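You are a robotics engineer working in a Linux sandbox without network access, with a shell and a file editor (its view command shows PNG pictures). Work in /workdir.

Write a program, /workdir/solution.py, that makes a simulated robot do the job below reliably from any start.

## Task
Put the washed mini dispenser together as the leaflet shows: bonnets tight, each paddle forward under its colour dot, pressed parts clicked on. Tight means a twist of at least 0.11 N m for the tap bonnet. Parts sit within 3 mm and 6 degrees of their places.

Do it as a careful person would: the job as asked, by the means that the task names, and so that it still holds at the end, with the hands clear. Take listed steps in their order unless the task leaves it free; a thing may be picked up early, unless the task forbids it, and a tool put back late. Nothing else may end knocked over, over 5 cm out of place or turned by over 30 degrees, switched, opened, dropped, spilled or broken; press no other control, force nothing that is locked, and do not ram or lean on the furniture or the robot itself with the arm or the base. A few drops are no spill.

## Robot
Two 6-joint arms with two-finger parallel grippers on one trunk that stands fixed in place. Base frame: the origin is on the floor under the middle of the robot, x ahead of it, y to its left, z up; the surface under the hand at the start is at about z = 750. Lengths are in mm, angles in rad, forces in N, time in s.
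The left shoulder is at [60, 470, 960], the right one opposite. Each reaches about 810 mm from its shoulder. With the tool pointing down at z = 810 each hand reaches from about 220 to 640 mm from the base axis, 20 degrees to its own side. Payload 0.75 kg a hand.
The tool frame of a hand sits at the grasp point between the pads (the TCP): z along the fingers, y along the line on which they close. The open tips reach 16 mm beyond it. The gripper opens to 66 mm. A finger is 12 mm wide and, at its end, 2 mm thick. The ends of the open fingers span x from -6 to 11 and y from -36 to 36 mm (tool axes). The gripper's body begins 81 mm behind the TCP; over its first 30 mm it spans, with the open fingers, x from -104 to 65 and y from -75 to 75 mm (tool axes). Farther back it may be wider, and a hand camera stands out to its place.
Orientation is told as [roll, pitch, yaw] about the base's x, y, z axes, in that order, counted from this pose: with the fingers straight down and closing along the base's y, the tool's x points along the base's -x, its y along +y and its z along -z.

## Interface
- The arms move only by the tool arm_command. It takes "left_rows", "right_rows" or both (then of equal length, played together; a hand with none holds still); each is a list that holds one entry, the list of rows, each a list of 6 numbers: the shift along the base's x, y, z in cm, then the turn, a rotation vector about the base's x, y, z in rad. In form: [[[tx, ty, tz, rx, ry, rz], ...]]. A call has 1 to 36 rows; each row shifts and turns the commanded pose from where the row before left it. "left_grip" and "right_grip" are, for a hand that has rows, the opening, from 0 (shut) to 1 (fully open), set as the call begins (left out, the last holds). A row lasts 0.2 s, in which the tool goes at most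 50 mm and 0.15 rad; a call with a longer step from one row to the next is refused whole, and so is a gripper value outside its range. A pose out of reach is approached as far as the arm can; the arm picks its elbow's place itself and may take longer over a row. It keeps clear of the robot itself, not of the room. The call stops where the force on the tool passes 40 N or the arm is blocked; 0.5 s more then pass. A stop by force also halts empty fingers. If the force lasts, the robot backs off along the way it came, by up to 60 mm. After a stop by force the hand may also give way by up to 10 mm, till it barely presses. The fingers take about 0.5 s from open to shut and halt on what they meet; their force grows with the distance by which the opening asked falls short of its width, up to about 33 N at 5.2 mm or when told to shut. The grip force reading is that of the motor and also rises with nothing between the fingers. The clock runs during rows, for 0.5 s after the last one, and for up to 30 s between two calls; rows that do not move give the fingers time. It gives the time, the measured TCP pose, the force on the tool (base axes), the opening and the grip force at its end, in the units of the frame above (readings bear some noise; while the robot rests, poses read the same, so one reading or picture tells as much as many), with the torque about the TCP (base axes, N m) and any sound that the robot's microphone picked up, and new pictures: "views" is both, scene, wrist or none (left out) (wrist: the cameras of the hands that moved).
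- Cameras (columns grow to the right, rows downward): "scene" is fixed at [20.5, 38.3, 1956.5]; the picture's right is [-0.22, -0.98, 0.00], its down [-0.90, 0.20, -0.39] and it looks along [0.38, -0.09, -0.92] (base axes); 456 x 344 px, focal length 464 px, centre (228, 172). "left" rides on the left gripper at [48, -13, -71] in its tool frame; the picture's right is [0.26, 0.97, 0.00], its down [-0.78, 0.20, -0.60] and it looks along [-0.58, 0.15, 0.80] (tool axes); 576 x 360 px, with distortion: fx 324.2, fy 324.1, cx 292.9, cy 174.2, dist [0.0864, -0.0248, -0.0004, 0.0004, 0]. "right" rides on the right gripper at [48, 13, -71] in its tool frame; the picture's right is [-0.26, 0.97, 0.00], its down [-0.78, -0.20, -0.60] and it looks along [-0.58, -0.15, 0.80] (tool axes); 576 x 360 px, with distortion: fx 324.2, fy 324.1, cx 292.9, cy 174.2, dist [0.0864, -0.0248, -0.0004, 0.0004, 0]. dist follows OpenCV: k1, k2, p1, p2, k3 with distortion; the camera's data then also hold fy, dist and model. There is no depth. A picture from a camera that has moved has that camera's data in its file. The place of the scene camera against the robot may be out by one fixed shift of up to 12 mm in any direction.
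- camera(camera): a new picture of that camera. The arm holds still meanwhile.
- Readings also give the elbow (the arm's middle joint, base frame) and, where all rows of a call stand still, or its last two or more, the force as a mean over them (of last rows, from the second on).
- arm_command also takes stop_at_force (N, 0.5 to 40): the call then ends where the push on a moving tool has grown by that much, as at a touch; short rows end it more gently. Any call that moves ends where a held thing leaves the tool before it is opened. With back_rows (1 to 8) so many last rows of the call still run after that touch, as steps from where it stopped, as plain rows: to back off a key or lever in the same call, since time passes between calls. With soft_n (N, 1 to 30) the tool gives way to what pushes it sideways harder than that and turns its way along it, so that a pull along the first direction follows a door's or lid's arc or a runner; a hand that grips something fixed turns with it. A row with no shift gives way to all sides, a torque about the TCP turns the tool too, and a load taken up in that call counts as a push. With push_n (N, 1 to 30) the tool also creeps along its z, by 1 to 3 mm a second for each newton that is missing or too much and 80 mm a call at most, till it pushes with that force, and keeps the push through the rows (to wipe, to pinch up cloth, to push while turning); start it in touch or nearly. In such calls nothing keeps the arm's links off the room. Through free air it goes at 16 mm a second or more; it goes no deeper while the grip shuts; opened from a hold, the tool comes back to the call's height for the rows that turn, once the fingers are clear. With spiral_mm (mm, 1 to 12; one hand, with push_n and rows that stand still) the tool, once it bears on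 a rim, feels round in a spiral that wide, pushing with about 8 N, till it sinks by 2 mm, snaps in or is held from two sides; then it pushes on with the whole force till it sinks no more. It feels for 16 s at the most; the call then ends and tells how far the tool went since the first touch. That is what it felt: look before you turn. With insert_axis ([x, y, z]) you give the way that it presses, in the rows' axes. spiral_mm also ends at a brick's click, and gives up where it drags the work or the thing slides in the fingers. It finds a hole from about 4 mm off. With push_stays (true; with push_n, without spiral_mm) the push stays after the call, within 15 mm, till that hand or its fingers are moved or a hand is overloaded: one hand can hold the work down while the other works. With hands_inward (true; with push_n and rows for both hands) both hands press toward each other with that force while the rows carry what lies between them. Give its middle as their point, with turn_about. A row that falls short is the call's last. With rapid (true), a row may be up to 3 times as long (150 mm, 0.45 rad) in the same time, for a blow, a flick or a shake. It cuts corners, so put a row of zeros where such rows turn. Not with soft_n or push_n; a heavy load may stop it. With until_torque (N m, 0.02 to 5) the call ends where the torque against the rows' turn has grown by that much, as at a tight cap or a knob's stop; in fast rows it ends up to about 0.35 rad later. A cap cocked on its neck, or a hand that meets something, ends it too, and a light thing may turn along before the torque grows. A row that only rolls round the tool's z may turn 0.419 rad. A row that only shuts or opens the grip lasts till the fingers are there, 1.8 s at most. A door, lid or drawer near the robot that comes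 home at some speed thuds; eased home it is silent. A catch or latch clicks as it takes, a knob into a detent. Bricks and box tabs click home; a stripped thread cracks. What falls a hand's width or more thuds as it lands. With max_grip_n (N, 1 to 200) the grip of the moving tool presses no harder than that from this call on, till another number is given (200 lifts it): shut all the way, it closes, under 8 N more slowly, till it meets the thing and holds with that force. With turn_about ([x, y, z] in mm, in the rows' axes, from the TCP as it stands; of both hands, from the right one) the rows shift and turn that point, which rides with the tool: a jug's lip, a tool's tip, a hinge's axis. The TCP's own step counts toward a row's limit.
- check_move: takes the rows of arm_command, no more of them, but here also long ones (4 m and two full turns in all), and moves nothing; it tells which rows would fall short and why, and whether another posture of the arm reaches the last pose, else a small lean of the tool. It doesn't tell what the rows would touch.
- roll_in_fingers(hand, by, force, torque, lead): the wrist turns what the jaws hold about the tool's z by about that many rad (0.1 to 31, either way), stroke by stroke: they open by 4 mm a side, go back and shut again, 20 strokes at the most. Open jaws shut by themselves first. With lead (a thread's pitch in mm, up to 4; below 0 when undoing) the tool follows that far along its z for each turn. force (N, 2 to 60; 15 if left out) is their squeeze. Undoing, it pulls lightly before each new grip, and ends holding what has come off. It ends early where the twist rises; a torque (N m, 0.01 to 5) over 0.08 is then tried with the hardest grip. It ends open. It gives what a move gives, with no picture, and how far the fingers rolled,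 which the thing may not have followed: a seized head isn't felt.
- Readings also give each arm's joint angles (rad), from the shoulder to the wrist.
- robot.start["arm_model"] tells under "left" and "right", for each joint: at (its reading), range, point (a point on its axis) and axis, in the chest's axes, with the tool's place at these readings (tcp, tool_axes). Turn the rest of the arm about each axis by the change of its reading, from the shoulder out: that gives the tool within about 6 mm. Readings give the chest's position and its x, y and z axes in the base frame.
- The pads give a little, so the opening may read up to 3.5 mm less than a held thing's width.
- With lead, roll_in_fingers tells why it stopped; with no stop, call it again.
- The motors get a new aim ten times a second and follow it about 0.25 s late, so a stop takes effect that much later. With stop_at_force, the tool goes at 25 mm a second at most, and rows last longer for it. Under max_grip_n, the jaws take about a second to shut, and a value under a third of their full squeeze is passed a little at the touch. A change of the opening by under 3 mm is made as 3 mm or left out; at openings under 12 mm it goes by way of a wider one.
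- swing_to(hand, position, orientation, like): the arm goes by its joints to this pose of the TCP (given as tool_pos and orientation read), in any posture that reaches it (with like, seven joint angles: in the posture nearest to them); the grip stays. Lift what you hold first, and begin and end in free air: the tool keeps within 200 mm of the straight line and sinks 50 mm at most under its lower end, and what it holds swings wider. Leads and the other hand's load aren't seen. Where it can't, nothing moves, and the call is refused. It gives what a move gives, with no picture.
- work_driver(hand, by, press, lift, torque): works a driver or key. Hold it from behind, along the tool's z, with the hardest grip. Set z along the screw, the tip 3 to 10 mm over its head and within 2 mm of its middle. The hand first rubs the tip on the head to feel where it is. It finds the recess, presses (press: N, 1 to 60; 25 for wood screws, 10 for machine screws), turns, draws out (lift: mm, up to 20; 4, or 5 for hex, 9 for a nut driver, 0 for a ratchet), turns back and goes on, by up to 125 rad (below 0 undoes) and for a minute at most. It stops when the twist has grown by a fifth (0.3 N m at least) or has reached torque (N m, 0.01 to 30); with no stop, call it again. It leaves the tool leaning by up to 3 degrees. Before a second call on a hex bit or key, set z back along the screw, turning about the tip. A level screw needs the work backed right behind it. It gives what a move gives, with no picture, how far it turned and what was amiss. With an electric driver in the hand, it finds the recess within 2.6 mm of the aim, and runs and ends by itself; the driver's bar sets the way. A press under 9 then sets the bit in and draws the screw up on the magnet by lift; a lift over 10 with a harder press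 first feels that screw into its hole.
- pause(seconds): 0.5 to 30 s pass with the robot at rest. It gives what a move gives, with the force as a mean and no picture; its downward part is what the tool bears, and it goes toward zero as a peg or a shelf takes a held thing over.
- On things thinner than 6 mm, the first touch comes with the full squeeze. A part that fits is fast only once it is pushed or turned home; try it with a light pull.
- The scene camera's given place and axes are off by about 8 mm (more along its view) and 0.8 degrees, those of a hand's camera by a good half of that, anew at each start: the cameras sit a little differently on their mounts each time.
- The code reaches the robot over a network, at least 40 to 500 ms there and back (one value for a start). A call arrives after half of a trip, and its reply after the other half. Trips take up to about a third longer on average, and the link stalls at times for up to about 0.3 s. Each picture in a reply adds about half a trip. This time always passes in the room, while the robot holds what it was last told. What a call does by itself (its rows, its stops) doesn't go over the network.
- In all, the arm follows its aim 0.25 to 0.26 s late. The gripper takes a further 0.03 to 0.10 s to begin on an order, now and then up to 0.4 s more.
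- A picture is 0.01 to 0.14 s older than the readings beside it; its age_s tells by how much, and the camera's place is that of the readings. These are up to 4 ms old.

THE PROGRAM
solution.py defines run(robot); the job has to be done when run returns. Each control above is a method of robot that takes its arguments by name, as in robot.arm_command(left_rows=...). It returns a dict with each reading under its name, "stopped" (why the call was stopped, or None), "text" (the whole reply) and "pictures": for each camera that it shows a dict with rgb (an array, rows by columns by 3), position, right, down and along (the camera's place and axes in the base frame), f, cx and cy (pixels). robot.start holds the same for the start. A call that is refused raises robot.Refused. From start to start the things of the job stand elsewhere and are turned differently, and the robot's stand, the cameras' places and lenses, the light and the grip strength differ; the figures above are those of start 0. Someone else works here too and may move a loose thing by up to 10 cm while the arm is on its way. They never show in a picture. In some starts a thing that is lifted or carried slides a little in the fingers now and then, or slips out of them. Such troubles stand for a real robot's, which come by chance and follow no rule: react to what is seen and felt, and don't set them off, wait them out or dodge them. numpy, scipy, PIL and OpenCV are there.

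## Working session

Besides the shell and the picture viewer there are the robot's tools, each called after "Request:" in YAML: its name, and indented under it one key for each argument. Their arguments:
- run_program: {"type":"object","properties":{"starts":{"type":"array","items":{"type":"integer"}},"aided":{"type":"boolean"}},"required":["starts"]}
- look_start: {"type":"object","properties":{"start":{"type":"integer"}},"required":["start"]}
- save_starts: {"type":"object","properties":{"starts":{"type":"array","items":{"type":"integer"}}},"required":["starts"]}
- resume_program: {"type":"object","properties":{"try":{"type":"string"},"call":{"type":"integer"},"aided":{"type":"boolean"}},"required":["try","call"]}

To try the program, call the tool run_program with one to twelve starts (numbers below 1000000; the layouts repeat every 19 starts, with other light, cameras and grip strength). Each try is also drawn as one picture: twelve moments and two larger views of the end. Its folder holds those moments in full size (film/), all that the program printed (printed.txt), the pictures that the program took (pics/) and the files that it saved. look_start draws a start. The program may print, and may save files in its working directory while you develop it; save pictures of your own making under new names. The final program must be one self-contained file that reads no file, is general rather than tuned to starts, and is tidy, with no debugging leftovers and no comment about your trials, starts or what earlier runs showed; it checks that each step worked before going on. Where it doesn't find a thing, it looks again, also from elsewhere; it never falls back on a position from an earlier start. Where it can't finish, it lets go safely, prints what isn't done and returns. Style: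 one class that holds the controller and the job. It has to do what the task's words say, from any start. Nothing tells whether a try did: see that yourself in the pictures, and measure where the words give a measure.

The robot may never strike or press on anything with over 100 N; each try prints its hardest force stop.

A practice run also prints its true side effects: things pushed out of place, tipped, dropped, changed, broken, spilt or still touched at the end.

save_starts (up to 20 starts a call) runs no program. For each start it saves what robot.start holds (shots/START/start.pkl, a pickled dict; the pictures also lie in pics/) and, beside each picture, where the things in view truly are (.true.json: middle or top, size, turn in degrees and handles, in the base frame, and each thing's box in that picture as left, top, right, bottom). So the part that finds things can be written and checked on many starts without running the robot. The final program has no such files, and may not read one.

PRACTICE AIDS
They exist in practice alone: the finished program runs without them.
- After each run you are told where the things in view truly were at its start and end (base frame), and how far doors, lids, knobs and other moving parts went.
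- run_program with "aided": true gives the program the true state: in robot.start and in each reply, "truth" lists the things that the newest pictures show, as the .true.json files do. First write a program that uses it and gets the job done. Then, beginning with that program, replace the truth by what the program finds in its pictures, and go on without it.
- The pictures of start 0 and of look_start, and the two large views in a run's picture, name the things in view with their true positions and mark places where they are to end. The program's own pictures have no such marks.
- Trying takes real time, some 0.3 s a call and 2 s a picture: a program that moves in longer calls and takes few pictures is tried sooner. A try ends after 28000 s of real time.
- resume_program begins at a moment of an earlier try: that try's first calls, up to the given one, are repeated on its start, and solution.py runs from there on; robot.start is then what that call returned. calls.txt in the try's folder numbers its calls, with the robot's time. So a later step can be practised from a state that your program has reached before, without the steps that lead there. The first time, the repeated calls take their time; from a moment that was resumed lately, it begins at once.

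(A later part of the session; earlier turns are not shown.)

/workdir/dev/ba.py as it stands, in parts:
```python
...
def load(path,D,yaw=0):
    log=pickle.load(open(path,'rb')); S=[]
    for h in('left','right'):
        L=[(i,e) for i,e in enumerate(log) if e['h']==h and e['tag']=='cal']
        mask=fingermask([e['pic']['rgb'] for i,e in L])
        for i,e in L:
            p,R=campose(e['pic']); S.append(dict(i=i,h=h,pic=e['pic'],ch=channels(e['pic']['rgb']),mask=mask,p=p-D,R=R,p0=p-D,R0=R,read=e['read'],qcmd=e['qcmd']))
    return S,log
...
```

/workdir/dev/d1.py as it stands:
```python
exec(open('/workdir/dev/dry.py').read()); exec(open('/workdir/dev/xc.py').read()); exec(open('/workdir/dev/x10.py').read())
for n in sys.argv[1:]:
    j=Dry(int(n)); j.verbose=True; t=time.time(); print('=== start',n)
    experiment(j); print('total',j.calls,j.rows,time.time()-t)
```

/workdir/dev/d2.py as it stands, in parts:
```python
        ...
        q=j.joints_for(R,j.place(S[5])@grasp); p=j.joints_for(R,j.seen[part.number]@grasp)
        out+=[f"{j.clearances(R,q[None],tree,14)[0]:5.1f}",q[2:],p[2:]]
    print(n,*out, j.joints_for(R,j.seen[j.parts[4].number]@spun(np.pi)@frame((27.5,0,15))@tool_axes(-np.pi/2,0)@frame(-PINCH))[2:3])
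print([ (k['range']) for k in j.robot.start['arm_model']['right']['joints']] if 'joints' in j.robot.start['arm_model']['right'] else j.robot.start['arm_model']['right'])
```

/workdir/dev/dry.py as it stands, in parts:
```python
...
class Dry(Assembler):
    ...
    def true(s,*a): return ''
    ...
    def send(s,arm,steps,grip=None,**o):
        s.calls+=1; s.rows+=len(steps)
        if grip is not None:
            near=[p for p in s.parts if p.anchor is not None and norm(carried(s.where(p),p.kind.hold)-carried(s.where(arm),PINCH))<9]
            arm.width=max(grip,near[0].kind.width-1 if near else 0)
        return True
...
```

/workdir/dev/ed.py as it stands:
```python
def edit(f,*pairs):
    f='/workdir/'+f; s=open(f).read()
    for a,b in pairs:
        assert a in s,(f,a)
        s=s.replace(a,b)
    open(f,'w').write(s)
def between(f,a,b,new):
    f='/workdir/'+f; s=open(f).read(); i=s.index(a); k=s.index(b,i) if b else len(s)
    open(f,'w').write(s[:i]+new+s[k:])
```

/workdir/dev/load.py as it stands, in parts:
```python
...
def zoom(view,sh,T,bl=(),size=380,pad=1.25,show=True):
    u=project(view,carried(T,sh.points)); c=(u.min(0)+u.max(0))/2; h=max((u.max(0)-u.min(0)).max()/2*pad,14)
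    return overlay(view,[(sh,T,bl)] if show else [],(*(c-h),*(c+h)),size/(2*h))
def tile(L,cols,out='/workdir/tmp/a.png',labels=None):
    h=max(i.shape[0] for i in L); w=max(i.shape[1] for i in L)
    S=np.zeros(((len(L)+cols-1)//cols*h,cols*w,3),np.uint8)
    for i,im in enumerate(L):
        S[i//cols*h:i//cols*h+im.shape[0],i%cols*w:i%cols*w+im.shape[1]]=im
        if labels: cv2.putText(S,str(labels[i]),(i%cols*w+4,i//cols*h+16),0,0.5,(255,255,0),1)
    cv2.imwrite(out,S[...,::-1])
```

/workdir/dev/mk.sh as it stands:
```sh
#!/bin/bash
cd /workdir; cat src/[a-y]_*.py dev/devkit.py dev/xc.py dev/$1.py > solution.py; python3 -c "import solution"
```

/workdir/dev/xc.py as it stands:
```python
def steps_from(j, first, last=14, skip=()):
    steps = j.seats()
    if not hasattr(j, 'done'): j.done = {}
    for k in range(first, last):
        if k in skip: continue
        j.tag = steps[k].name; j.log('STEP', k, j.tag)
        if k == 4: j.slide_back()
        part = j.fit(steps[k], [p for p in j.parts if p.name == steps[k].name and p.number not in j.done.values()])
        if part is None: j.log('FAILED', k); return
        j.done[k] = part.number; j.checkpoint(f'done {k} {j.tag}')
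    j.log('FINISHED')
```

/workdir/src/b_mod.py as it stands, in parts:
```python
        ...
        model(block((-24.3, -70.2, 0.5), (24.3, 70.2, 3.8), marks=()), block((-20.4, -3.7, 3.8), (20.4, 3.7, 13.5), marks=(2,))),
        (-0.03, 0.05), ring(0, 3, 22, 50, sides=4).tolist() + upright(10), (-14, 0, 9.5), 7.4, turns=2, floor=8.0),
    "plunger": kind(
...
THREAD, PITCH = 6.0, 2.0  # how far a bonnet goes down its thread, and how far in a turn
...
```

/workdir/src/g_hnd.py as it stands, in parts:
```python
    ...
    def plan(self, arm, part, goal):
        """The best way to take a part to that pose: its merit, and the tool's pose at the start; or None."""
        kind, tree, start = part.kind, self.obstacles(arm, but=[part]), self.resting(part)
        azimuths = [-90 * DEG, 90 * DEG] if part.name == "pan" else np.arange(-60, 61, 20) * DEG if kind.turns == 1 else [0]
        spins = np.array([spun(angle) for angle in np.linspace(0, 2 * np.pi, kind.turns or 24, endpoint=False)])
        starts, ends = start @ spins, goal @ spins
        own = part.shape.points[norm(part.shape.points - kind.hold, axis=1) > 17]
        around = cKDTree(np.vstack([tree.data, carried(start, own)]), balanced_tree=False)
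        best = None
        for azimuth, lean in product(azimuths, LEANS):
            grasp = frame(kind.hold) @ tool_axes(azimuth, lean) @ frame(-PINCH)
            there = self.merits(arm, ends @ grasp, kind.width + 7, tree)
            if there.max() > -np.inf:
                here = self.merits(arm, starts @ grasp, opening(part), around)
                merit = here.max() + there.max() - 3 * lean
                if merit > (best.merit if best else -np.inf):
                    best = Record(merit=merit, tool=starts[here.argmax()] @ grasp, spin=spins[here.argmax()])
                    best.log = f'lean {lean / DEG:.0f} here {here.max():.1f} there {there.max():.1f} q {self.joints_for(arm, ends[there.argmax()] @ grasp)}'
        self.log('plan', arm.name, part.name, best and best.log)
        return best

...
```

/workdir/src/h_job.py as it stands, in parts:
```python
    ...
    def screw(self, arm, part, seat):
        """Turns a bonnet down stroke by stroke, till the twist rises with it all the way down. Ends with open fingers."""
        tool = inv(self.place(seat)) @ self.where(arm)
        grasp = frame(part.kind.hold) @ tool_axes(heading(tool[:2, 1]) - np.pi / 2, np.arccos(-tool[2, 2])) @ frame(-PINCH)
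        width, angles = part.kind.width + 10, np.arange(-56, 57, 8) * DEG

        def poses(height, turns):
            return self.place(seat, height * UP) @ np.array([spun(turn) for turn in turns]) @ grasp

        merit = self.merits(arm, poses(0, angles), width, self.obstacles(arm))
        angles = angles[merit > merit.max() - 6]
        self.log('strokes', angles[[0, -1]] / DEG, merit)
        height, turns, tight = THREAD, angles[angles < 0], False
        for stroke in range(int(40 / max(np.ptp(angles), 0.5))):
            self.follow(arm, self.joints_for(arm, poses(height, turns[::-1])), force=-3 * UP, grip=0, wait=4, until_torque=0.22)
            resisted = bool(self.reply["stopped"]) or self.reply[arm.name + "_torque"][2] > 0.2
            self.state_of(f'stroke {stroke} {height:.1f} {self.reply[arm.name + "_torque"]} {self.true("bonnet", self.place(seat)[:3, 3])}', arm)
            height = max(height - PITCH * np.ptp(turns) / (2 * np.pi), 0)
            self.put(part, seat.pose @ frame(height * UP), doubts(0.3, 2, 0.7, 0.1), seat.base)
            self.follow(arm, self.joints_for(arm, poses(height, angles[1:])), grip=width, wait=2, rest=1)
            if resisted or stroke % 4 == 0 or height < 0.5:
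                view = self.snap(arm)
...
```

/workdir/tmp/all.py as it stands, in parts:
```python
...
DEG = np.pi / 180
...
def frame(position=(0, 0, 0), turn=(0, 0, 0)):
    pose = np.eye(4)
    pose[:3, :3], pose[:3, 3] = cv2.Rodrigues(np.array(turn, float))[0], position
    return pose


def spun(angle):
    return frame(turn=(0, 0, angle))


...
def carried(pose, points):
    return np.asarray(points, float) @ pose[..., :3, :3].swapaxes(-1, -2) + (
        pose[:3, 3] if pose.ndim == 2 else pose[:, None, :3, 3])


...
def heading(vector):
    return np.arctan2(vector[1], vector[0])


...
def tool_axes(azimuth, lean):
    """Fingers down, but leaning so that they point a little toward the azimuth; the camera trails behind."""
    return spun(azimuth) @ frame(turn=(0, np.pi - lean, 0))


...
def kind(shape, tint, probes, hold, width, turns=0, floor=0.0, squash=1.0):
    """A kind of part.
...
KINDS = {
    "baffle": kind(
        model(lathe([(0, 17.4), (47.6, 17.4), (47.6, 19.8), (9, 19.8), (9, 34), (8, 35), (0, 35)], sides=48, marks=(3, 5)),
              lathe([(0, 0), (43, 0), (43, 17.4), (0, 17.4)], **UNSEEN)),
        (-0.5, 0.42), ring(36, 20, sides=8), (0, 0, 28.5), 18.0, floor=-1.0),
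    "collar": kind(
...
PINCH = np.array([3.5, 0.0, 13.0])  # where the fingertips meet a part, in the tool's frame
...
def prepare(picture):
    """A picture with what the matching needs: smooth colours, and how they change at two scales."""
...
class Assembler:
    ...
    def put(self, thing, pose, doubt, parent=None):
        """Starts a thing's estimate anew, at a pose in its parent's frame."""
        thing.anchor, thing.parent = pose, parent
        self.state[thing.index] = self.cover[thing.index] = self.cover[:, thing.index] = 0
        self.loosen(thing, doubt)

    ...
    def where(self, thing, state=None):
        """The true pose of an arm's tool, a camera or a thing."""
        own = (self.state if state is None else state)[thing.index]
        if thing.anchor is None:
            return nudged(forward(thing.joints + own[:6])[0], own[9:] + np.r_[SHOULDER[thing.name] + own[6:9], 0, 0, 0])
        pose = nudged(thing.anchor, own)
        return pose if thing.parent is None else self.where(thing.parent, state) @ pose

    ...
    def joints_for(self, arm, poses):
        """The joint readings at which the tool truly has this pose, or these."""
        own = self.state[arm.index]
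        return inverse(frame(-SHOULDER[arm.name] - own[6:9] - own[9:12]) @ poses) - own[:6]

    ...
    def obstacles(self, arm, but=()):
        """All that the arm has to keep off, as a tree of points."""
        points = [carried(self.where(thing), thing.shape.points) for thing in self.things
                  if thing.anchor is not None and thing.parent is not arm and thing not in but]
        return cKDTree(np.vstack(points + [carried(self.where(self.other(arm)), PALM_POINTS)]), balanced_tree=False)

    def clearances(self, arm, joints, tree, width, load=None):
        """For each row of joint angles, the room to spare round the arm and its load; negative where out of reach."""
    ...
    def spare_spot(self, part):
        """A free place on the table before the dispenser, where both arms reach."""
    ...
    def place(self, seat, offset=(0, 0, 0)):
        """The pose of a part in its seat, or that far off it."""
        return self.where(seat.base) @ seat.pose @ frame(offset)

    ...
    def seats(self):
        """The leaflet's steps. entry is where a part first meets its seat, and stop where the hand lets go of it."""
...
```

```bash
cd /workdir && cat > dev/d3.py <<'E'
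exec(open('/workdir/dev/dry.py').read())
for n in range(19):
    j=Dry(n); j.put(j.dispenser,j.__dict__['D'],np.ones(6)); R=j.right; part=j.parts[5]; S=j.seats(); j.put(j.parts[4],S[4].pose,np.ones(6),j.dispenser); j.put(j.surroundings,j.D,np.ones(6)); tree=j.obstacles(R,but=[part])
    print(n, j.D[:2,3], heading(j.D[:2,0])/DEG)
    for lean in (25,28,31,34,45,55):
        grasp=frame((-14,0,9.5))@tool_axes(0,lean*DEG)@frame(-PINCH)
        q=j.joints_for(R,j.place(S[5])@grasp)
        print('   ',lean,f"{j.clearances(R,q[None],tree,14)[0]:5.1f}",q, j.joints_for(R,j.seen[part.number]@grasp), j.joints_for(R,j.seen[part.number]@spun(np.pi)@grasp))
    if n>=3: break
print(j.robot.start['arm_model']['right'])
E
python3 dev/d3.py
```

```text
0 [501. -90.] 0.0
    25  -1.8 [ 0.99  0.62  1.64 -0.56  0.72  1.39] [ 0.26  0.36  2.2  -0.6   0.2   0.83] [ 0.16  0.84  1.24  0.07  1.49 -3.  ]
    28   5.3 [ 1.01  0.61  1.66 -0.66  0.7   1.49] [ 0.27  0.35  2.24 -1.01  0.15  1.25] [ 0.16  0.88  1.18  0.07  1.57 -3.  ]
    31   5.6 [ 1.02  0.61  1.69 -0.76  0.69  1.59] [ 0.28  0.35  2.27 -1.62  0.14  1.86] [ 0.16  0.92  1.11  0.08  1.65 -3.  ]
    34   5.2 [ 1.04  0.61  1.71 -0.87  0.69  1.7 ] [ 0.29  0.36  2.31 -2.1   0.19  2.35] [ 0.15  0.97  1.03  0.09  1.73 -3.  ]
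    45   3.6 [ 1.11  0.64  1.78 -1.23  0.74  2.07] [ 0.32  0.4   2.41 -2.64  0.48  2.92] [ 0.15  1.17  0.71  0.12  2.04 -2.99]
    55   1.9 [ 1.16  0.69  1.82 -1.47  0.86  2.34] [ 0.35  0.49  2.48 -2.74  0.8   3.06] [ 0.14  1.47  0.2   0.17  2.42 -2.93]
1 [ 564. -151.] 4.0
    25  -1.8 [ 0.77  0.58  1.72 -0.53  0.57  1.11] [ 0.08  0.45  2.01 -0.25  0.25  0.38] [ 0.03  1.03  0.85  0.04  1.69 -3.05]
    28   5.3 [ 0.79  0.57  1.75 -0.65  0.53  1.24] [ 0.08  0.45  2.05 -0.42  0.18  0.55] [ 0.03  1.1   0.74  0.05  1.79 -3.05]
    31   5.6 [ 0.8   0.56  1.79 -0.79  0.5   1.38] [ 0.09  0.44  2.09 -0.83  0.11  0.97] [ 0.02  1.17  0.6   0.05  1.9  -3.04]
    34   5.2 [ 0.82  0.56  1.82 -0.95  0.49  1.54] [ 0.09  0.44  2.13 -1.72  0.09  1.86] [ 0.02  1.29  0.39  0.06  2.05 -3.04]
    45   3.6 [ 0.87  0.58  1.92 -1.51  0.53  2.13] [ 0.11  0.46  2.25 -2.78  0.37  2.93] [ 0.02  1.42  0.2   0.08  2.3  -3.02]
    55   1.9 [ 0.92  0.62  1.98 -1.84  0.69  2.5 ] [ 0.12  0.53  2.32 -2.89  0.68  3.05] [ 0.02  1.46  0.2   0.11  2.44 -3.01]
2 [471.   5.] -2.0
    25  -1.8 [ 1.14  0.84  1.21 -0.49  0.98  1.43] [ 0.6   0.38  2.15 -0.82  0.37  1.41] [ 0.36  0.79  1.33  0.18  1.42 -2.78]
    28   5.3 [ 1.16  0.83  1.23 -0.56  0.96  1.49] [ 0.62  0.38  2.19 -1.03  0.36  1.64] [ 0.35  0.83  1.27  0.19  1.49 -2.78]
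    31   5.6 [ 1.18  0.83  1.26 -0.63  0.95  1.56] [ 0.64  0.38  2.22 -1.25  0.36  1.87] [ 0.34  0.87  1.21  0.21  1.56 -2.79]
    34   5.2 [ 1.19  0.83  1.28 -0.71  0.94  1.63] [ 0.66  0.39  2.24 -1.45  0.39  2.08] [ 0.33  0.91  1.15  0.22  1.63 -2.79]
    45   3.6 [ 1.25  0.85  1.34 -0.97  0.96  1.88] [ 0.73  0.43  2.32 -1.93  0.58  2.62] [ 0.31  1.08  0.9   0.28  1.9  -2.77]
    55   1.9 [ 1.3   0.89  1.36 -1.19  1.03  2.08] [ 0.8   0.52  2.37 -2.1   0.81  2.87] [ 0.3   1.27  0.6   0.36  2.16 -2.72]
3 [466.  -3.] -4.0
    25  -1.8 [ 1.15  0.82  1.23 -0.49  0.99  1.47] [ 0.61  0.35  2.21 -0.86  0.32  1.4 ] [ 0.38  0.77  1.38  0.16  1.4  -2.82]
    28   5.3 [ 1.17  0.82  1.25 -0.57  0.98  1.54] [ 0.63  0.35  2.24 -1.11  0.31  1.66] [ 0.37  0.81  1.32  0.17  1.47 -2.83]
    31   5.6 [ 1.18  0.82  1.27 -0.64  0.97  1.6 ] [ 0.64  0.35  2.27 -1.36  0.32  1.93] [ 0.36  0.85  1.27  0.18  1.54 -2.83]
    34   5.2 [ 1.2   0.82  1.29 -0.71  0.96  1.67] [ 0.66  0.36  2.3  -1.59  0.35  2.16] [ 0.36  0.89  1.21  0.2   1.61 -2.83]
    45   3.6 [ 1.26  0.85  1.34 -0.96  0.99  1.9 ] [ 0.73  0.41  2.39 -2.07  0.57  2.71] [ 0.34  1.05  0.97  0.25  1.87 -2.82]
    55   1.9 [ 1.31  0.89  1.36 -1.17  1.06  2.09] [ 0.8   0.5   2.43 -2.22  0.82  2.94] [ 0.32  1.22  0.7   0.31  2.13 -2.78]
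{'at': [0.87127, 0.09582, 0.0, 1.45176, 0.00017, 1.6071, 0.87005], 'range': [[-3.05433, 3.05433], [-1.81514, 1.22173], [0.0, 0.0], [0.03491, 3.10669], [-3.05433, 3.05433], [-1.8326, 2.19911], [-3.05433, 3.05433]], 'point': [[60.0, -470.0, -48.1], [60.0, -470.0, 0.0], [60.0, -470.0, 0.0], [116.6, -402.7, 292.9], [245.4, -249.7, 297.6], [309.7, -173.2, 299.9], [308.8, -174.2, 195.1]], 'axis': [[0.0, 0.0, 1.0], [-0.7652, 0.6438, 0.0], [0.0, 0.0, 0.0], [-0.7652, 0.6438, 0.0], [0.6436, 0.765, 0.0232], [-0.7652, 0.6438, 0.0002], [-0.0086, -0.0099, -0.9999]], 'slides': [False, False, False, False, False, False, False], 'tcp': [308.1, -175.2, 100.2], 'tool_axes': [[-1.0, -0.0005, 0.0078], [-0.0006, 1.0, -0.0099], [-0.0078, -0.0099, -0.9999]]}
```

```bash
cd /workdir && python3 - <<'E'
import json,glob
for n in (0,1,2):
  seen=set()
  for f in glob.glob(f'shots/{n}/pics/*.true.json'):
    t=json.load(open(f)); t=t if isinstance(t,list) else t['things']
    for u in t:
        if (u['name'],tuple(u['centre'])) in seen: continue
        seen.add((u['name'],tuple(u['centre'])))
        if n==0 or 'drip' in u['name']: print(n,{k:v for k,v in u.items() if k!='box'})
E
cat dev/s3.py; grep -n "grille" runs/020_start0/dev.txt | head
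```

```text
0 {'name': 'mini dispenser', 'centre': [501.0, -90.0, 870.0], 'size': [200.0, 251.0, 239.0], 'yaw': -90.0, 'tilt': 0, 'foot_top_z': [750.0, 989.0]}
0 {'name': 'bottle collar', 'centre': [400.0, 160.0, 778.0], 'size': [156.0, 156.0, 48.0], 'yaw': -90.0, 'tilt': 0, 'foot_top_z': [754.0, 802.0]}
0 {'name': 'tap plunger', 'centre': [343.0, -273.0, 780.0], 'size': [18.0, 18.0, 52.0], 'yaw': -90.0, 'tilt': 0, 'foot_top_z': [754.0, 806.0]}
0 {'name': 'tap spring', 'centre': [343.0, -323.0, 763.0], 'size': [14.0, 14.0, 18.0], 'yaw': -90.0, 'tilt': 0, 'foot_top_z': [754.0, 772.0]}
0 {'name': 'tap plunger', 'centre': [405.0, -273.0, 780.0], 'size': [18.0, 18.0, 52.0], 'yaw': -90.0, 'tilt': 0, 'foot_top_z': [754.0, 806.0]}
0 {'name': 'tap spring', 'centre': [405.0, -323.0, 763.0], 'size': [14.0, 14.0, 18.0], 'yaw': -90.0, 'tilt': 0, 'foot_top_z': [754.0, 772.0]}
0 {'name': 'drip pan', 'centre': [563.0, -385.0, 766.0], 'size': [150.0, 58.0, 24.0], 'yaw': -90.0, 'tilt': 0, 'foot_top_z': [754.0, 778.0]}
0 {'name': 'drip grille', 'centre': [477.0, -385.0, 769.0], 'size': [141.0, 49.0, 14.0], 'yaw': -90.0, 'tilt': 0, 'foot_top_z': [762.0, 776.0]}
0 {'name': 'tank baffle', 'centre': [534.0, 372.0, 770.0], 'size': [96.0, 96.0, 35.0], 'yaw': 73.0, 'tilt': 3, 'foot_top_z': [748.0, 791.0]}
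0 {'name': 'bottle spike', 'centre': [395.0, 295.0, 773.0], 'size': [27.0, 27.0, 39.0], 'yaw': -90.0, 'tilt': 0, 'foot_top_z': [754.0, 793.0]}
0 {'name': 'air filter', 'centre': [505.0, 285.0, 764.0], 'size': [20.0, 20.0, 20.0], 'yaw': -90.0, 'tilt': 0, 'foot_top_z': [754.0, 774.0]}
0 {'name': 'tap bonnet', 'centre': [343.0, -379.0, 767.0], 'size': [33.0, 33.0, 26.0], 'yaw': -90.0, 'tilt': 0, 'foot_top_z': [754.0, 780.0]}
0 {'name': 'red paddle', 'centre': [375.0, -437.0, 764.0], 'size': [28.0, 57.0, 20.0], 'yaw': -90.0, 'tilt': 0, 'foot_top_z': [754.0, 774.0]}
0 {'name': 'tap bonnet', 'centre': [405.0, -379.0, 767.0], 'size': [33.0, 33.0, 26.0], 'yaw': -90.0, 'tilt': 0, 'foot_top_z': [754.0, 780.0]}
0 {'name': 'blue paddle', 'centre': [375.0, -497.0, 764.0], 'size': [28.0, 57.0, 20.0], 'yaw': -90.0, 'tilt': 0, 'foot_top_z': [754.0, 774.0]}
0 {'name': 'parts tray', 'centre': [455.0, 205.0, 756.0], 'size': [290.0, 300.0, 12.0], 'yaw': -90.0, 'tilt': 0, 'foot_top_z': [750.0, 762.0]}
1 {'name': 'drip pan', 'centre': [619.0, -453.0, 766.0], 'size': [150.0, 58.0, 24.0], 'yaw': -94.0, 'tilt': 0, 'foot_top_z': [754.0, 778.0]}
1 {'name': 'drip grille', 'centre': [533.0, -447.0, 769.0], 'size': [141.0, 49.0, 14.0], 'yaw': -94.0, 'tilt': 0, 'foot_top_z': [762.0, 776.0]}
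2 {'name': 'drip pan', 'centre': [525.0, -291.0, 766.0], 'size': [150.0, 58.0, 24.0], 'yaw': -94.0, 'tilt': 0, 'foot_top_z': [754.0, 778.0]}
2 {'name': 'drip grille', 'centre': [439.0, -285.0, 769.0], 'size': [141.0, 49.0, 14.0], 'yaw': -94.0, 'tilt': 0, 'foot_top_z': [762.0, 776.0]}
# s3.py RUN idx,idx,... [cols] [zoomname] : pictures with the fitted models drawn
exec(open('/workdir/dev/load.py').read())
log=pickle.load(open(f'/workdir/runs/{sys.argv[1]}/log.pkl','rb')); P=log['pics']
idx=[int(a) for a in sys.argv[2].split(',')] if ':' not in sys.argv[2] else list(range(*[int(a) for a in sys.argv[2].split(':')]))
cols=int(sys.argv[3]) if len(sys.argv)>3 else 2
zn=sys.argv[4] if len(sys.argv)>4 else None
DM=dispenser_model(); L=[]; lab=[]
for i in idx:
    p=P[i]; v=prepare(p['pic'])
    items=[(KINDS[n].pinched if T[2,3]<135 and n=='plunger' else KINDS[n].shape if n in KINDS else DM,T,()) for n,ok,T in p['fits'] if n!='fingers']
    if zn:
        for n,ok,T in p['fits']:
            if n==zn: L+=[zoom(v,KINDS[n].shape,T,size=300,pad=1.5,show=False),zoom(v,KINDS[n].shape,T,size=300,pad=1.5)]; lab+=[f"{i} n{p['n']}",ok]; break
    else: L.append(overlay(v,items,scale=1 if len(idx)>2 else 1.5)); lab.append(f"{i} n{p['n']}")
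tile(L,cols,labels=lab)
```

```bash
cd /workdir && grep -n "grille" runs/01[2-5]_start0/dev.txt | head -20; ls runs/015_start0/pics | head -30
```

```text
runs/012_start0/dev.txt:11:[13 38s] pic 7 right grille OK share 0.90 n 259 surprise 0.7 step [-0.   -0.42  0.59  0.72  0.75  0.59]
runs/012_start0/dev.txt:20:[17 51s] pic 9 right grille OK share 0.90 n 166 surprise 1.8 step [ 0.3  -0.37 -0.11 -0.33 -0.38 -0.1 ]
runs/012_start0/dev.txt:26:[19 56s] pic 10 right grille OK share 0.82 n 182 surprise 0.8 step [ 0.16  0.11  0.13  0.05 -0.1   0.01]
runs/012_start0/dev.txt:34:[19 56s] grille [ -22.21 -294.16   11.3 ]
runs/013_start0/dev.txt:27:[14 49s] pic 7 right grille OK share 0.92 n 259 surprise 0.6 step [ 0.    0.02 -0.04  1.29  0.06  0.06]
runs/013_start0/dev.txt:41:[18 65s] pic 9 right grille OK share 0.93 n 166 surprise 2.0 step [-0.06  0.14  0.02  1.09  0.3   0.16]
runs/013_start0/dev.txt:48:[18 65s] grille [ -22.79 -293.21   12.14]
runs/013_start0/dev.txt:179:[76 197s] pic 22 right grille OK share 0.76 n 176 surprise 4.2 step [-0.08 -0.62  0.08 -1.07 -0.06  0.16]
runs/014_start0/dev.txt:11:[13 48s] pic 7 right grille OK share 0.93 n 261 surprise 0.6 step [-0.2  -0.27  0.31  0.99  0.61  0.19]
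runs/014_start0/dev.txt:21:[17 67s] pic 9 right grille OK share 0.90 n 168 surprise 1.5 step [ 0.1  -0.37 -0.02 -0.51 -0.15 -0.07]
runs/014_start0/dev.txt:28:[17 67s] grille [ -21.95 -294.66   11.31]
runs/014_start0/dev.txt:41:[19 76s] pic 10 right grille OK share 0.89 n 199 surprise 1.5 step [-0.09 -0.07 -0.2  -0.28  0.12  0.24]
runs/015_start0/dev.txt:11:[13 55s] pic 7 right grille OK share 0.90 n 259 surprise 0.5 step [-0.27  0.05 -0.12  0.51  0.85  0.32]
runs/015_start0/dev.txt:18:[17 76s] pic 9 right grille OK share 0.89 n 168 surprise 2.0 step [ 0.33 -0.45 -0.03 -0.35 -0.38 -0.11]
runs/015_start0/dev.txt:24:[19 83s] pic 10 right grille OK share 0.81 n 183 surprise 0.6 step [ 0.05  0.12  0.08  0.08 -0.05  0.02]
runs/015_start0/dev.txt:31:[19 83s] grille [ -20.72 -294.08   11.72]
000_left.json
000_left.png
000_right.json
000_right.png
000_scene.json
000_scene.png
004_right.json
004_right.png
007_right.json
007_right.png
010_right.json
010_right.png
013_right.json
013_right.png
015_right.json
015_right.png
018_right.json
018_right.png
021_right.json
021_right.png
024_right.json
024_right.png
026_right.json
026_right.png
029_right.json
029_right.png
036_right.json
036_right.png
039_right.json
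039_right.png
```

```bash
cd /workdir && python3 - <<'E'
exec(open('/workdir/dev/load.py').read())
log=pickle.load(open('runs/015_start0/log.pkl','rb')); P=log['pics']
L=[]
for i in (7,9,10):
    p=P[i]; v=prepare(p['pic'])
    for n,ok,T in p['fits']:
        if n in('grille',): L+=[zoom(v,KINDS[n].shape,T,size=500,pad=1.6,show=False)]
tile(L,3)
E
```

```text
(no output)
```

View /workdir/tmp/a.png

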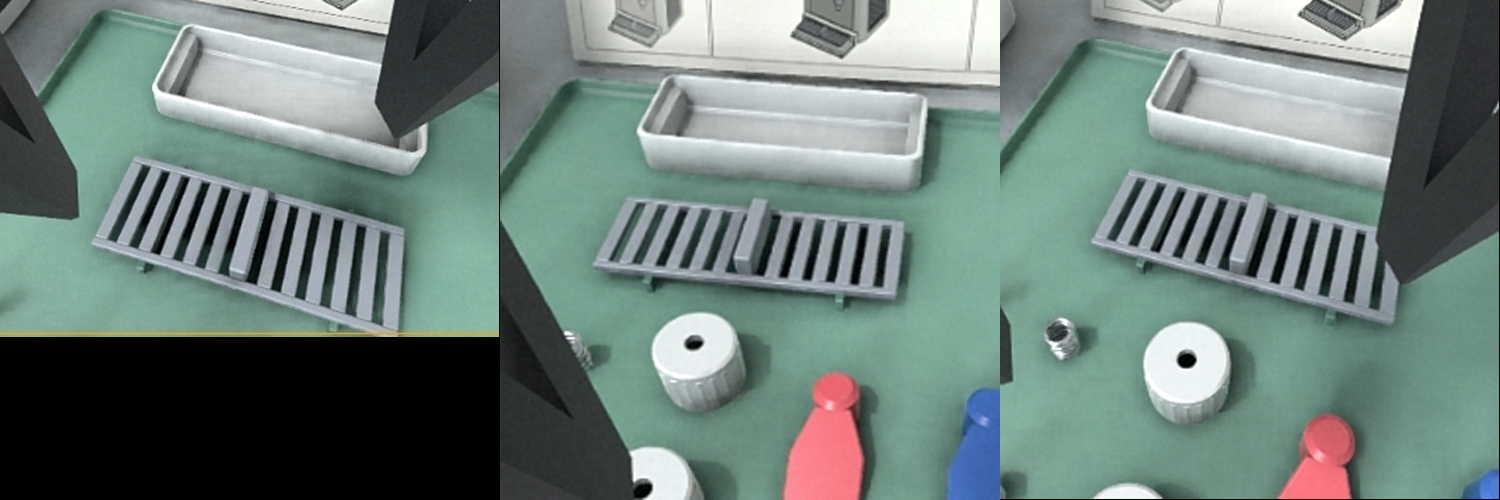

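```bash
cd /workdir && cat > dev/d3.py <<'E'
exec(open('/workdir/dev/dry.py').read())
for n in range(19):
    j=Dry(n); j.put(j.dispenser,j.__dict__['D'],np.ones(6)); R=j.right; part=j.parts[5]; S=j.seats(); j.put(j.parts[4],S[4].pose,np.ones(6),j.dispenser); j.put(j.surroundings,j.D,np.ones(6)); tree=j.obstacles(R,but=[part])
    spot=j.spare_spot(part)
    print(n, j.D[:2,3], heading(j.D[:2,0])/DEG, (inv(j.D)@spot)[:3,3])
    own = part.shape.points[norm(part.shape.points - part.kind.hold, axis=1) > 17]
    for lean in (28,):
      for yaw in (0,-20,60):
        grasp=frame((-14,0,9.5))@tool_axes(0,lean*DEG)@frame(-PINCH); s=spot@spun(yaw*DEG)
        around = cKDTree(np.vstack([tree.data, carried(s, own)]), balanced_tree=False)
        q=j.joints_for(R,s@grasp)
        print('   ',lean,yaw,f"{j.clearances(R,q[None],tree,24)[0]:5.1f} {j.clearances(R,q[None],around,24)[0]:5.1f}",q)
E
python3 dev/d3.py
```

```text
0 [501. -90.] 0.0 [-190.   70.    0.]
    28 0   3.1   0.3 [ 1.27  0.72  1.56 -0.65  0.83  1.71]
    28 -20   3.1   0.3 [ 1.28  0.82  1.34 -0.56  1.08  1.92]
    28 60 -99.0 -99.0 [ 1.07  0.56  1.88 -0.04  0.21  0.06]
1 [ 564. -151.] 4.0 [-190.  100.    0.]
    28 0   3.1   0.3 [ 1.11  0.65  1.7  -0.72  0.67  1.59]
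    28 -20   3.1   0.3 [ 1.14  0.74  1.51 -0.63  0.92  1.81]
    28 60 -99.0 -99.0 [ 0.87  0.55  1.89  0.49  0.25 -0.7 ]
2 [471.   5.] -2.0 [-190.  -30.    0.]
    28 0   3.1   0.3 [ 1.34  0.71  1.57 -0.65  0.87  1.8 ]
    28 -20   3.1   0.3 [ 1.34  0.81  1.36 -0.54  1.12  2.  ]
    28 60 -99.0 -99.0 [ 1.15  0.54  1.93 -0.32  0.2   0.44]
3 [466.  -3.] -4.0 [-190.  -30.    0.]
    28 0   3.1   0.3 [ 1.35  0.71  1.57 -0.64  0.89  1.83]
    28 -20   3.1   0.3 [ 1.35  0.82  1.35 -0.53  1.14  2.03]
    28 60 -99.0 -99.0 [ 1.17  0.53  1.94 -0.45  0.21  0.61]
4 [ 554. -144.] 1.0 [-190.  100.    0.]
    28 0   3.1   0.3 [ 1.14  0.69  1.6  -0.68  0.74  1.61]
    28 -20   3.1   0.3 [ 1.16  0.79  1.4  -0.59  1.    1.84]
    28 60 -99.0 -99.0 [ 0.92  0.57  1.85  0.29  0.24 -0.41]
5 [ 468. -156.] 6.0 [-190.  100.    0.]
    28 0   3.1   0.3 [ 1.32  0.54  1.92 -0.8   0.66  1.85]
    28 -20   3.1   0.3 [ 1.34  0.62  1.75 -0.65  0.89  2.03]
    28 60 -99.0 -99.0 [ 1.06  0.42  2.17  0.59  0.08 -0.67]
6 [600. -40.] 0.0 [-190.   20.    0.]
    28 0   3.1   0.3 [ 1.08  0.82  1.34 -0.6   0.83  1.46]
    28 -20   3.1   0.3 [ 1.1   0.94  1.09 -0.55  1.11  1.7 ]
    28 60   3.1   0.3 [ 0.88  0.69  1.61  0.22  0.37 -0.36]
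7 [459. -53.] 3.0 [-190.   50.    0.]
    28 0   3.1   0.3 [ 1.36  0.69  1.61 -0.67  0.83  1.77]
    28 -20   3.1   0.3 [ 1.37  0.79  1.4  -0.56  1.07  1.97]
    28 60 -99.0 -99.0 [ 1.16  0.53  1.94 -0.15  0.19  0.2 ]
8 [551.  10.] 0.0 [-190.  -30.    0.]
    28 0   3.1   0.3 [ 1.17  0.76  1.46 -0.63  0.82  1.59]
    28 -20   3.1   0.3 [ 1.19  0.87  1.24 -0.56  1.09  1.82]
    28 60 -99.0 -99.0 [ 0.96  0.62  1.76  0.14  0.28 -0.21]
9 [464. -97.] -1.0 [-190.   80.    0.]
    28 0   3.1   0.3 [ 1.35  0.71  1.56 -0.65  0.87  1.79]
    28 -20   3.1   0.3 [ 1.35  0.82  1.35 -0.54  1.12  1.99]
    28 60 -99.0 -99.0 [ 1.16  0.54  1.92 -0.3   0.2   0.41]
10 [459.   1.] 4.0 [-190.    0.    0.]
    28 0   3.1   0.3 [ 1.35  0.69  1.61 -0.67  0.81  1.75]
    28 -20   3.1   0.3 [ 1.36  0.79  1.4  -0.57  1.06  1.95]
    28 60 -99.0 -99.0 [ 1.15  0.54  1.93 -0.08  0.19  0.11]
11 [451. -90.] 0.0 [-190.   70.    0.]
    28 0   3.1   0.3 [ 1.37  0.69  1.62 -0.66  0.85  1.82]
    28 -20   3.1   0.3 [ 1.37  0.79  1.41 -0.55  1.09  2.02]
    28 60 -99.0 -99.0 [ 1.18  0.52  1.97 -0.36  0.18  0.47]
12 [557.  -5.] 3.0 [-190.    0.    0.]
    28 0   3.1   0.3 [ 1.16  0.77  1.45 -0.63  0.79  1.53]
    28 -20   3.1   0.3 [ 1.18  0.88  1.23 -0.56  1.06  1.76]
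    28 60   3.1   0.3 [ 0.95  0.64  1.72  0.24  0.31 -0.36]
13 [ 510. -156.] -3.0 [-190.  100.    0.]
    28 0   3.1   0.3 [ 1.23  0.68  1.63 -0.68  0.8   1.75]
    28 -20   3.1   0.3 [ 1.23  0.78  1.43 -0.57  1.05  1.96]
    28 60 -99.0 -99.0 [ 1.02  0.53  1.94 -0.05  0.18  0.07]
14 [550. -90.] 0.0 [-190.   70.    0.]
    28 0   3.1   0.3 [ 1.17  0.76  1.47 -0.63  0.82  1.59]
    28 -20   3.1   0.3 [ 1.19  0.87  1.24 -0.56  1.09  1.82]
    28 60 -99.0 -99.0 [ 0.97  0.62  1.76  0.14  0.28 -0.2 ]
15 [ 463. -161.] 5.0 [-190.  100.    0.]
    28 0   3.1   0.3 [ 1.33  0.54  1.92 -0.79  0.67  1.87]
    28 -20   3.1   0.3 [ 1.34  0.62  1.75 -0.64  0.9   2.05]
    28 60 -99.0 -99.0 [ 1.07  0.42  2.18  0.47  0.06 -0.52]
16 [451. -40.] 0.0 [-190.   20.    0.]
    28 0   3.1   0.3 [ 1.37  0.69  1.62 -0.66  0.85  1.82]
    28 -20   3.1   0.3 [ 1.37  0.79  1.41 -0.55  1.09  2.02]
    28 60 -99.0 -99.0 [ 1.18  0.52  1.97 -0.36  0.18  0.47]
17 [466.   1.] 1.0 [-190.  -10.    0.]
    28 0   3.1   0.3 [ 1.34  0.71  1.57 -0.65  0.85  1.77]
    28 -20   3.1   0.3 [ 1.35  0.81  1.36 -0.55  1.1   1.97]
    28 60 -99.0 -99.0 [ 1.15  0.54  1.92 -0.2   0.2   0.27]
18 [500. -40.] 0.0 [-190.   20.    0.]
    28 0   3.1   0.3 [ 1.27  0.72  1.56 -0.65  0.83  1.71]
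    28 -20   3.1   0.3 [ 1.28  0.82  1.34 -0.56  1.08  1.92]
    28 60 -99.0 -99.0 [ 1.07  0.56  1.88 -0.05  0.21  0.06]
```

```bash
cd /workdir && python3 - <<'E'
exec(open('dev/ed.py').read())
edit('src/g_hnd.py',
("own = part.shape.points[norm(part.shape.points - kind.hold, axis=1) > 17]",
 "own = part.shape.points[(norm(part.shape.points - kind.hold, axis=1) > 17) & (part.shape.points[:, 2] > kind.hold[2] - 3)]"))
edit('src/b_mod.py',("(-14, 0, 9.5), 7.4","(-14, 0, 10), 7.4"))
edit('src/h_job.py',
("""tool_axes(heading(tool[:2, 1]) - np.pi / 2, np.arccos(-tool[2, 2])) @ frame(-PINCH)""","""tool_axes(0, np.arccos(-tool[2, 2])) @ frame(-PINCH)"""),
("""np.arange(-56, 57, 8) * DEG""","""np.arange(-64, 65, 8) * DEG"""),
("""        angles = angles[merit > merit.max() - 6]
""","""        runs = np.cumsum(merit < merit.max() - 5)
        angles = angles[(runs == runs[merit.argmax()]) & (merit >= merit.max() - 5)]
"""),
("""        height, turns, tight = THREAD, angles[angles < 0], False
""","""        height, turns, tight = THREAD, angles[angles < max(heading(tool[:2, 1]) - np.pi / 2, angles[0] + 0.01)], False
"""))
E
(python3 dev/d1.py 6 > tmp/dry6.txt 2>&1 &) ; python3 dev/d1.py 0 > tmp/dry0.txt 2>&1; sleep 15; for n in 0 6; do grep -v "route\|bonnet \[\|at grasp\|width\|misfit\|let go" tmp/dry$n.txt | cut -c1-200 | sed -n '/STEP 4/,$p'; done
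```

```text
    STEP 4 pan
    displaced [0. 0. 0.]
    displaced [0. 0. 0.]
    plan right pan lean 0 here 3.0 there 3.5 q [ 0.91  0.69  1.47  0.    0.98 -0.66]
    spin merit 3.5370171198411184
    tool merit 3.3613700001103073 [ 0.99  0.61  1.68 -0.47  0.67  1.26] 21.0
    STEP 5 grille
    plan right grille None
    plan left grille None
    plan right grille lean 0 here 3.9 there 2.5 q [ 1.04  0.81  1.27  0.    1.06 -2.1 ]
    spin merit 2.5319522016626226
    plan right grille lean 28 here -1.2 there 1.7 q [ 1.01  0.61  1.66 -0.66  0.7   1.48]
    plan right grille None
    plan left grille None
    plan right grille lean 0 here 3.9 there 2.5 q [ 1.04  0.81  1.27  0.    1.06 -2.1 ]
    spin merit 2.5319522016626226
    plan right grille lean 28 here -1.2 there 1.7 q [ 1.01  0.61  1.66 -0.66  0.7   1.48]
    plan right grille None
    plan left grille None
    plan right grille lean 0 here 3.9 there 2.5 q [ 1.04  0.81  1.27  0.    1.06 -2.1 ]
    spin merit 2.5319522016626226
    plan right grille lean 28 here -1.2 there 1.7 q [ 1.01  0.61  1.66 -0.66  0.7   1.48]
    plan right grille None
    plan left grille None
    plan right grille lean 0 here 3.9 there 2.5 q [ 1.04  0.81  1.27  0.    1.06 -2.1 ]
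    spin merit 2.5319522016626226
    FAILED 5
total 307 2483 76.15830278396606
    STEP 4 pan
    displaced [68.75 28.64  0.  ]
    tool merit 5.867160852994403 [ 0.75  0.37  1.56  0.    0.84 -0.  ] 21.0
    displaced [23.08  9.62  0.  ]
    plan right pan None
    plan left pan None
    plan right pan lean 15 here -1.2 there 3.2 q [ 0.91  0.77  1.36  0.22  0.82 -0.8 ]
    spin merit 3.2189719633053997
    plan right pan lean 0 here 3.2 there 2.1 q [ 0.85  0.97  0.93  0.    1.25 -0.72]
    spin merit 2.100578336801824
    tool merit 4.722891048283576 [ 0.92  0.84  1.23 -0.37  0.87  1.1 ] 21.0
    STEP 5 grille
    plan right grille lean 28 here -1.6 there 2.6 q [ 0.92  0.83  1.23 -0.53  0.84  1.23]
    spin merit 2.6101287278585854
    STEP 6 plunger
    plan right plunger lean 34 here 1.9 there 3.9 q [ 0.84  0.61  1.12 -0.04  0.82  0.08]
    spin merit 3.916483360963809
    STEP 7 plunger
    plan right plunger lean 15 here 3.3 there 3.7 q [ 0.71  0.58  1.07  0.02  1.23 -0.08]
    spin merit 3.7501733850002426
    STEP 8 spring
    plan right spring lean 34 here 1.7 there 3.9 q [ 0.84  0.61  1.13 -0.05  0.8   0.08]
    spin merit 3.915094924489539
    STEP 9 spring
    plan right spring lean 15 here 3.6 there 3.8 q [ 0.71  0.59  1.09  0.02  1.21 -0.08]
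    spin merit 3.8931028664249827
    STEP 10 bonnet
    plan right bonnet lean 34 here 1.7 there 3.9 q [ 0.84  0.62  1.14 -0.05  0.79  0.08]
    spin merit 3.9143522844826037
    strokes [ 0. 64.] [ -inf  -inf  -inf  -inf  -inf  -inf  -inf -1.71 -0.05  1.11  2.03  2.78  3.4   3.72  3.99  3.7   3.36]
    STEP 11 bonnet
    plan right bonnet lean 15 here 2.7 there 3.9 q [ 0.71  0.59  1.1   0.02  1.2  -0.08]
    spin merit 3.9649647904179623
    strokes [-40.  64.] [ -inf -3.45 -1.44 -0.58  0.15  0.79  1.37  1.89  2.35  2.76  3.11  3.41  3.66  3.85  3.72  2.54  0.34]
    STEP 12 red paddle
    plan right red paddle None
    plan left red paddle None
    plan right red paddle lean 25 here -2.1 there 1.6 q [ 1.06  0.94  1.07 -0.48  1.11  1.62]
    spin merit 1.5871483206737742
    plan right red paddle lean 25 here 1.4 there -0.0 q [ 0.91  0.81  0.67 -0.23  1.29  0.58]
    spin merit -0.04717308247620278
    STEP 13 blue paddle
    plan right blue paddle lean 8 here 2.9 there 1.2 q [ 0.74  0.72  0.8  -0.05  1.5   0.39]
    spin merit 1.2432573653986387
    FINISHED
total 551 5132 63.00082325935364
```

```bash
cd /workdir && sed -n '/STEP 5/,$p' tmp/dry0.txt | head -40 | cut -c1-200
```

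```text
    STEP 5 grille
    plan right grille None
    plan left grille None
    plan right grille lean 0 here 3.9 there 2.5 q [ 1.04  0.81  1.27  0.    1.06 -2.1 ]
    route 809.0467856164283 [ 2.39 20.  ]
    at grasp [-0. -0.  0. -0.  0. -0.]
    width 6.4 0.1
    spin merit 2.5319522016626226
    route 1270.2690923135042 [20.   12.55]
    plan right grille lean 28 here -1.2 there 1.7 q [ 1.01  0.61  1.66 -0.66  0.7   1.48]
    route 309.6352128037717 [ 9.7 20. ]
    at grasp [ 0. -0. -0. -0.  0. -0.]
    width 0 0.1
    route 240.90756512544823 [20. 20.]
    plan right grille None
    plan left grille None
    plan right grille lean 0 here 3.9 there 2.5 q [ 1.04  0.81  1.27  0.    1.06 -2.1 ]
    route 644.5933682039496 [20. 20.]
    at grasp [-0. -0.  0. -0.  0. -0.]
    width 6.4 0.1
    spin merit 2.5319522016626226
    route 1270.2690923135042 [20.   12.55]
    plan right grille lean 28 here -1.2 there 1.7 q [ 1.01  0.61  1.66 -0.66  0.7   1.48]
    route 309.6352128037717 [ 9.7 20. ]
    at grasp [ 0. -0. -0. -0.  0. -0.]
    width 0 0.1
    route 240.90756512544823 [20. 20.]
    plan right grille None
    plan left grille None
    plan right grille lean 0 here 3.9 there 2.5 q [ 1.04  0.81  1.27  0.    1.06 -2.1 ]
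    route 644.5933682039496 [20. 20.]
    at grasp [-0. -0.  0. -0.  0. -0.]
    width 6.4 0.1
    spin merit 2.5319522016626226
    route 1270.2690923135042 [20.   12.55]
    plan right grille lean 28 here -1.2 there 1.7 q [ 1.01  0.61  1.66 -0.66  0.7   1.48]
    route 309.6352128037717 [ 9.7 20. ]
    at grasp [ 0. -0. -0. -0.  0. -0.]
    width 0 0.1
    route 240.90756512544823 [20. 20.]
```

```bash
cd /workdir && python3 - <<'E'
exec(open('dev/ed.py').read())
edit('dev/dry.py',("norm(carried(s.where(p),p.kind.hold)-carried(s.where(arm),PINCH))<9]","norm(carried(s.where(p),[p.kind.hold,p.kind.hold*[-1,-1,1]])-carried(s.where(arm),PINCH),axis=1).min()<9]"))
E
dev/mk.sh x10; cp -r src src_ctx6
```

```text
(no output)
```

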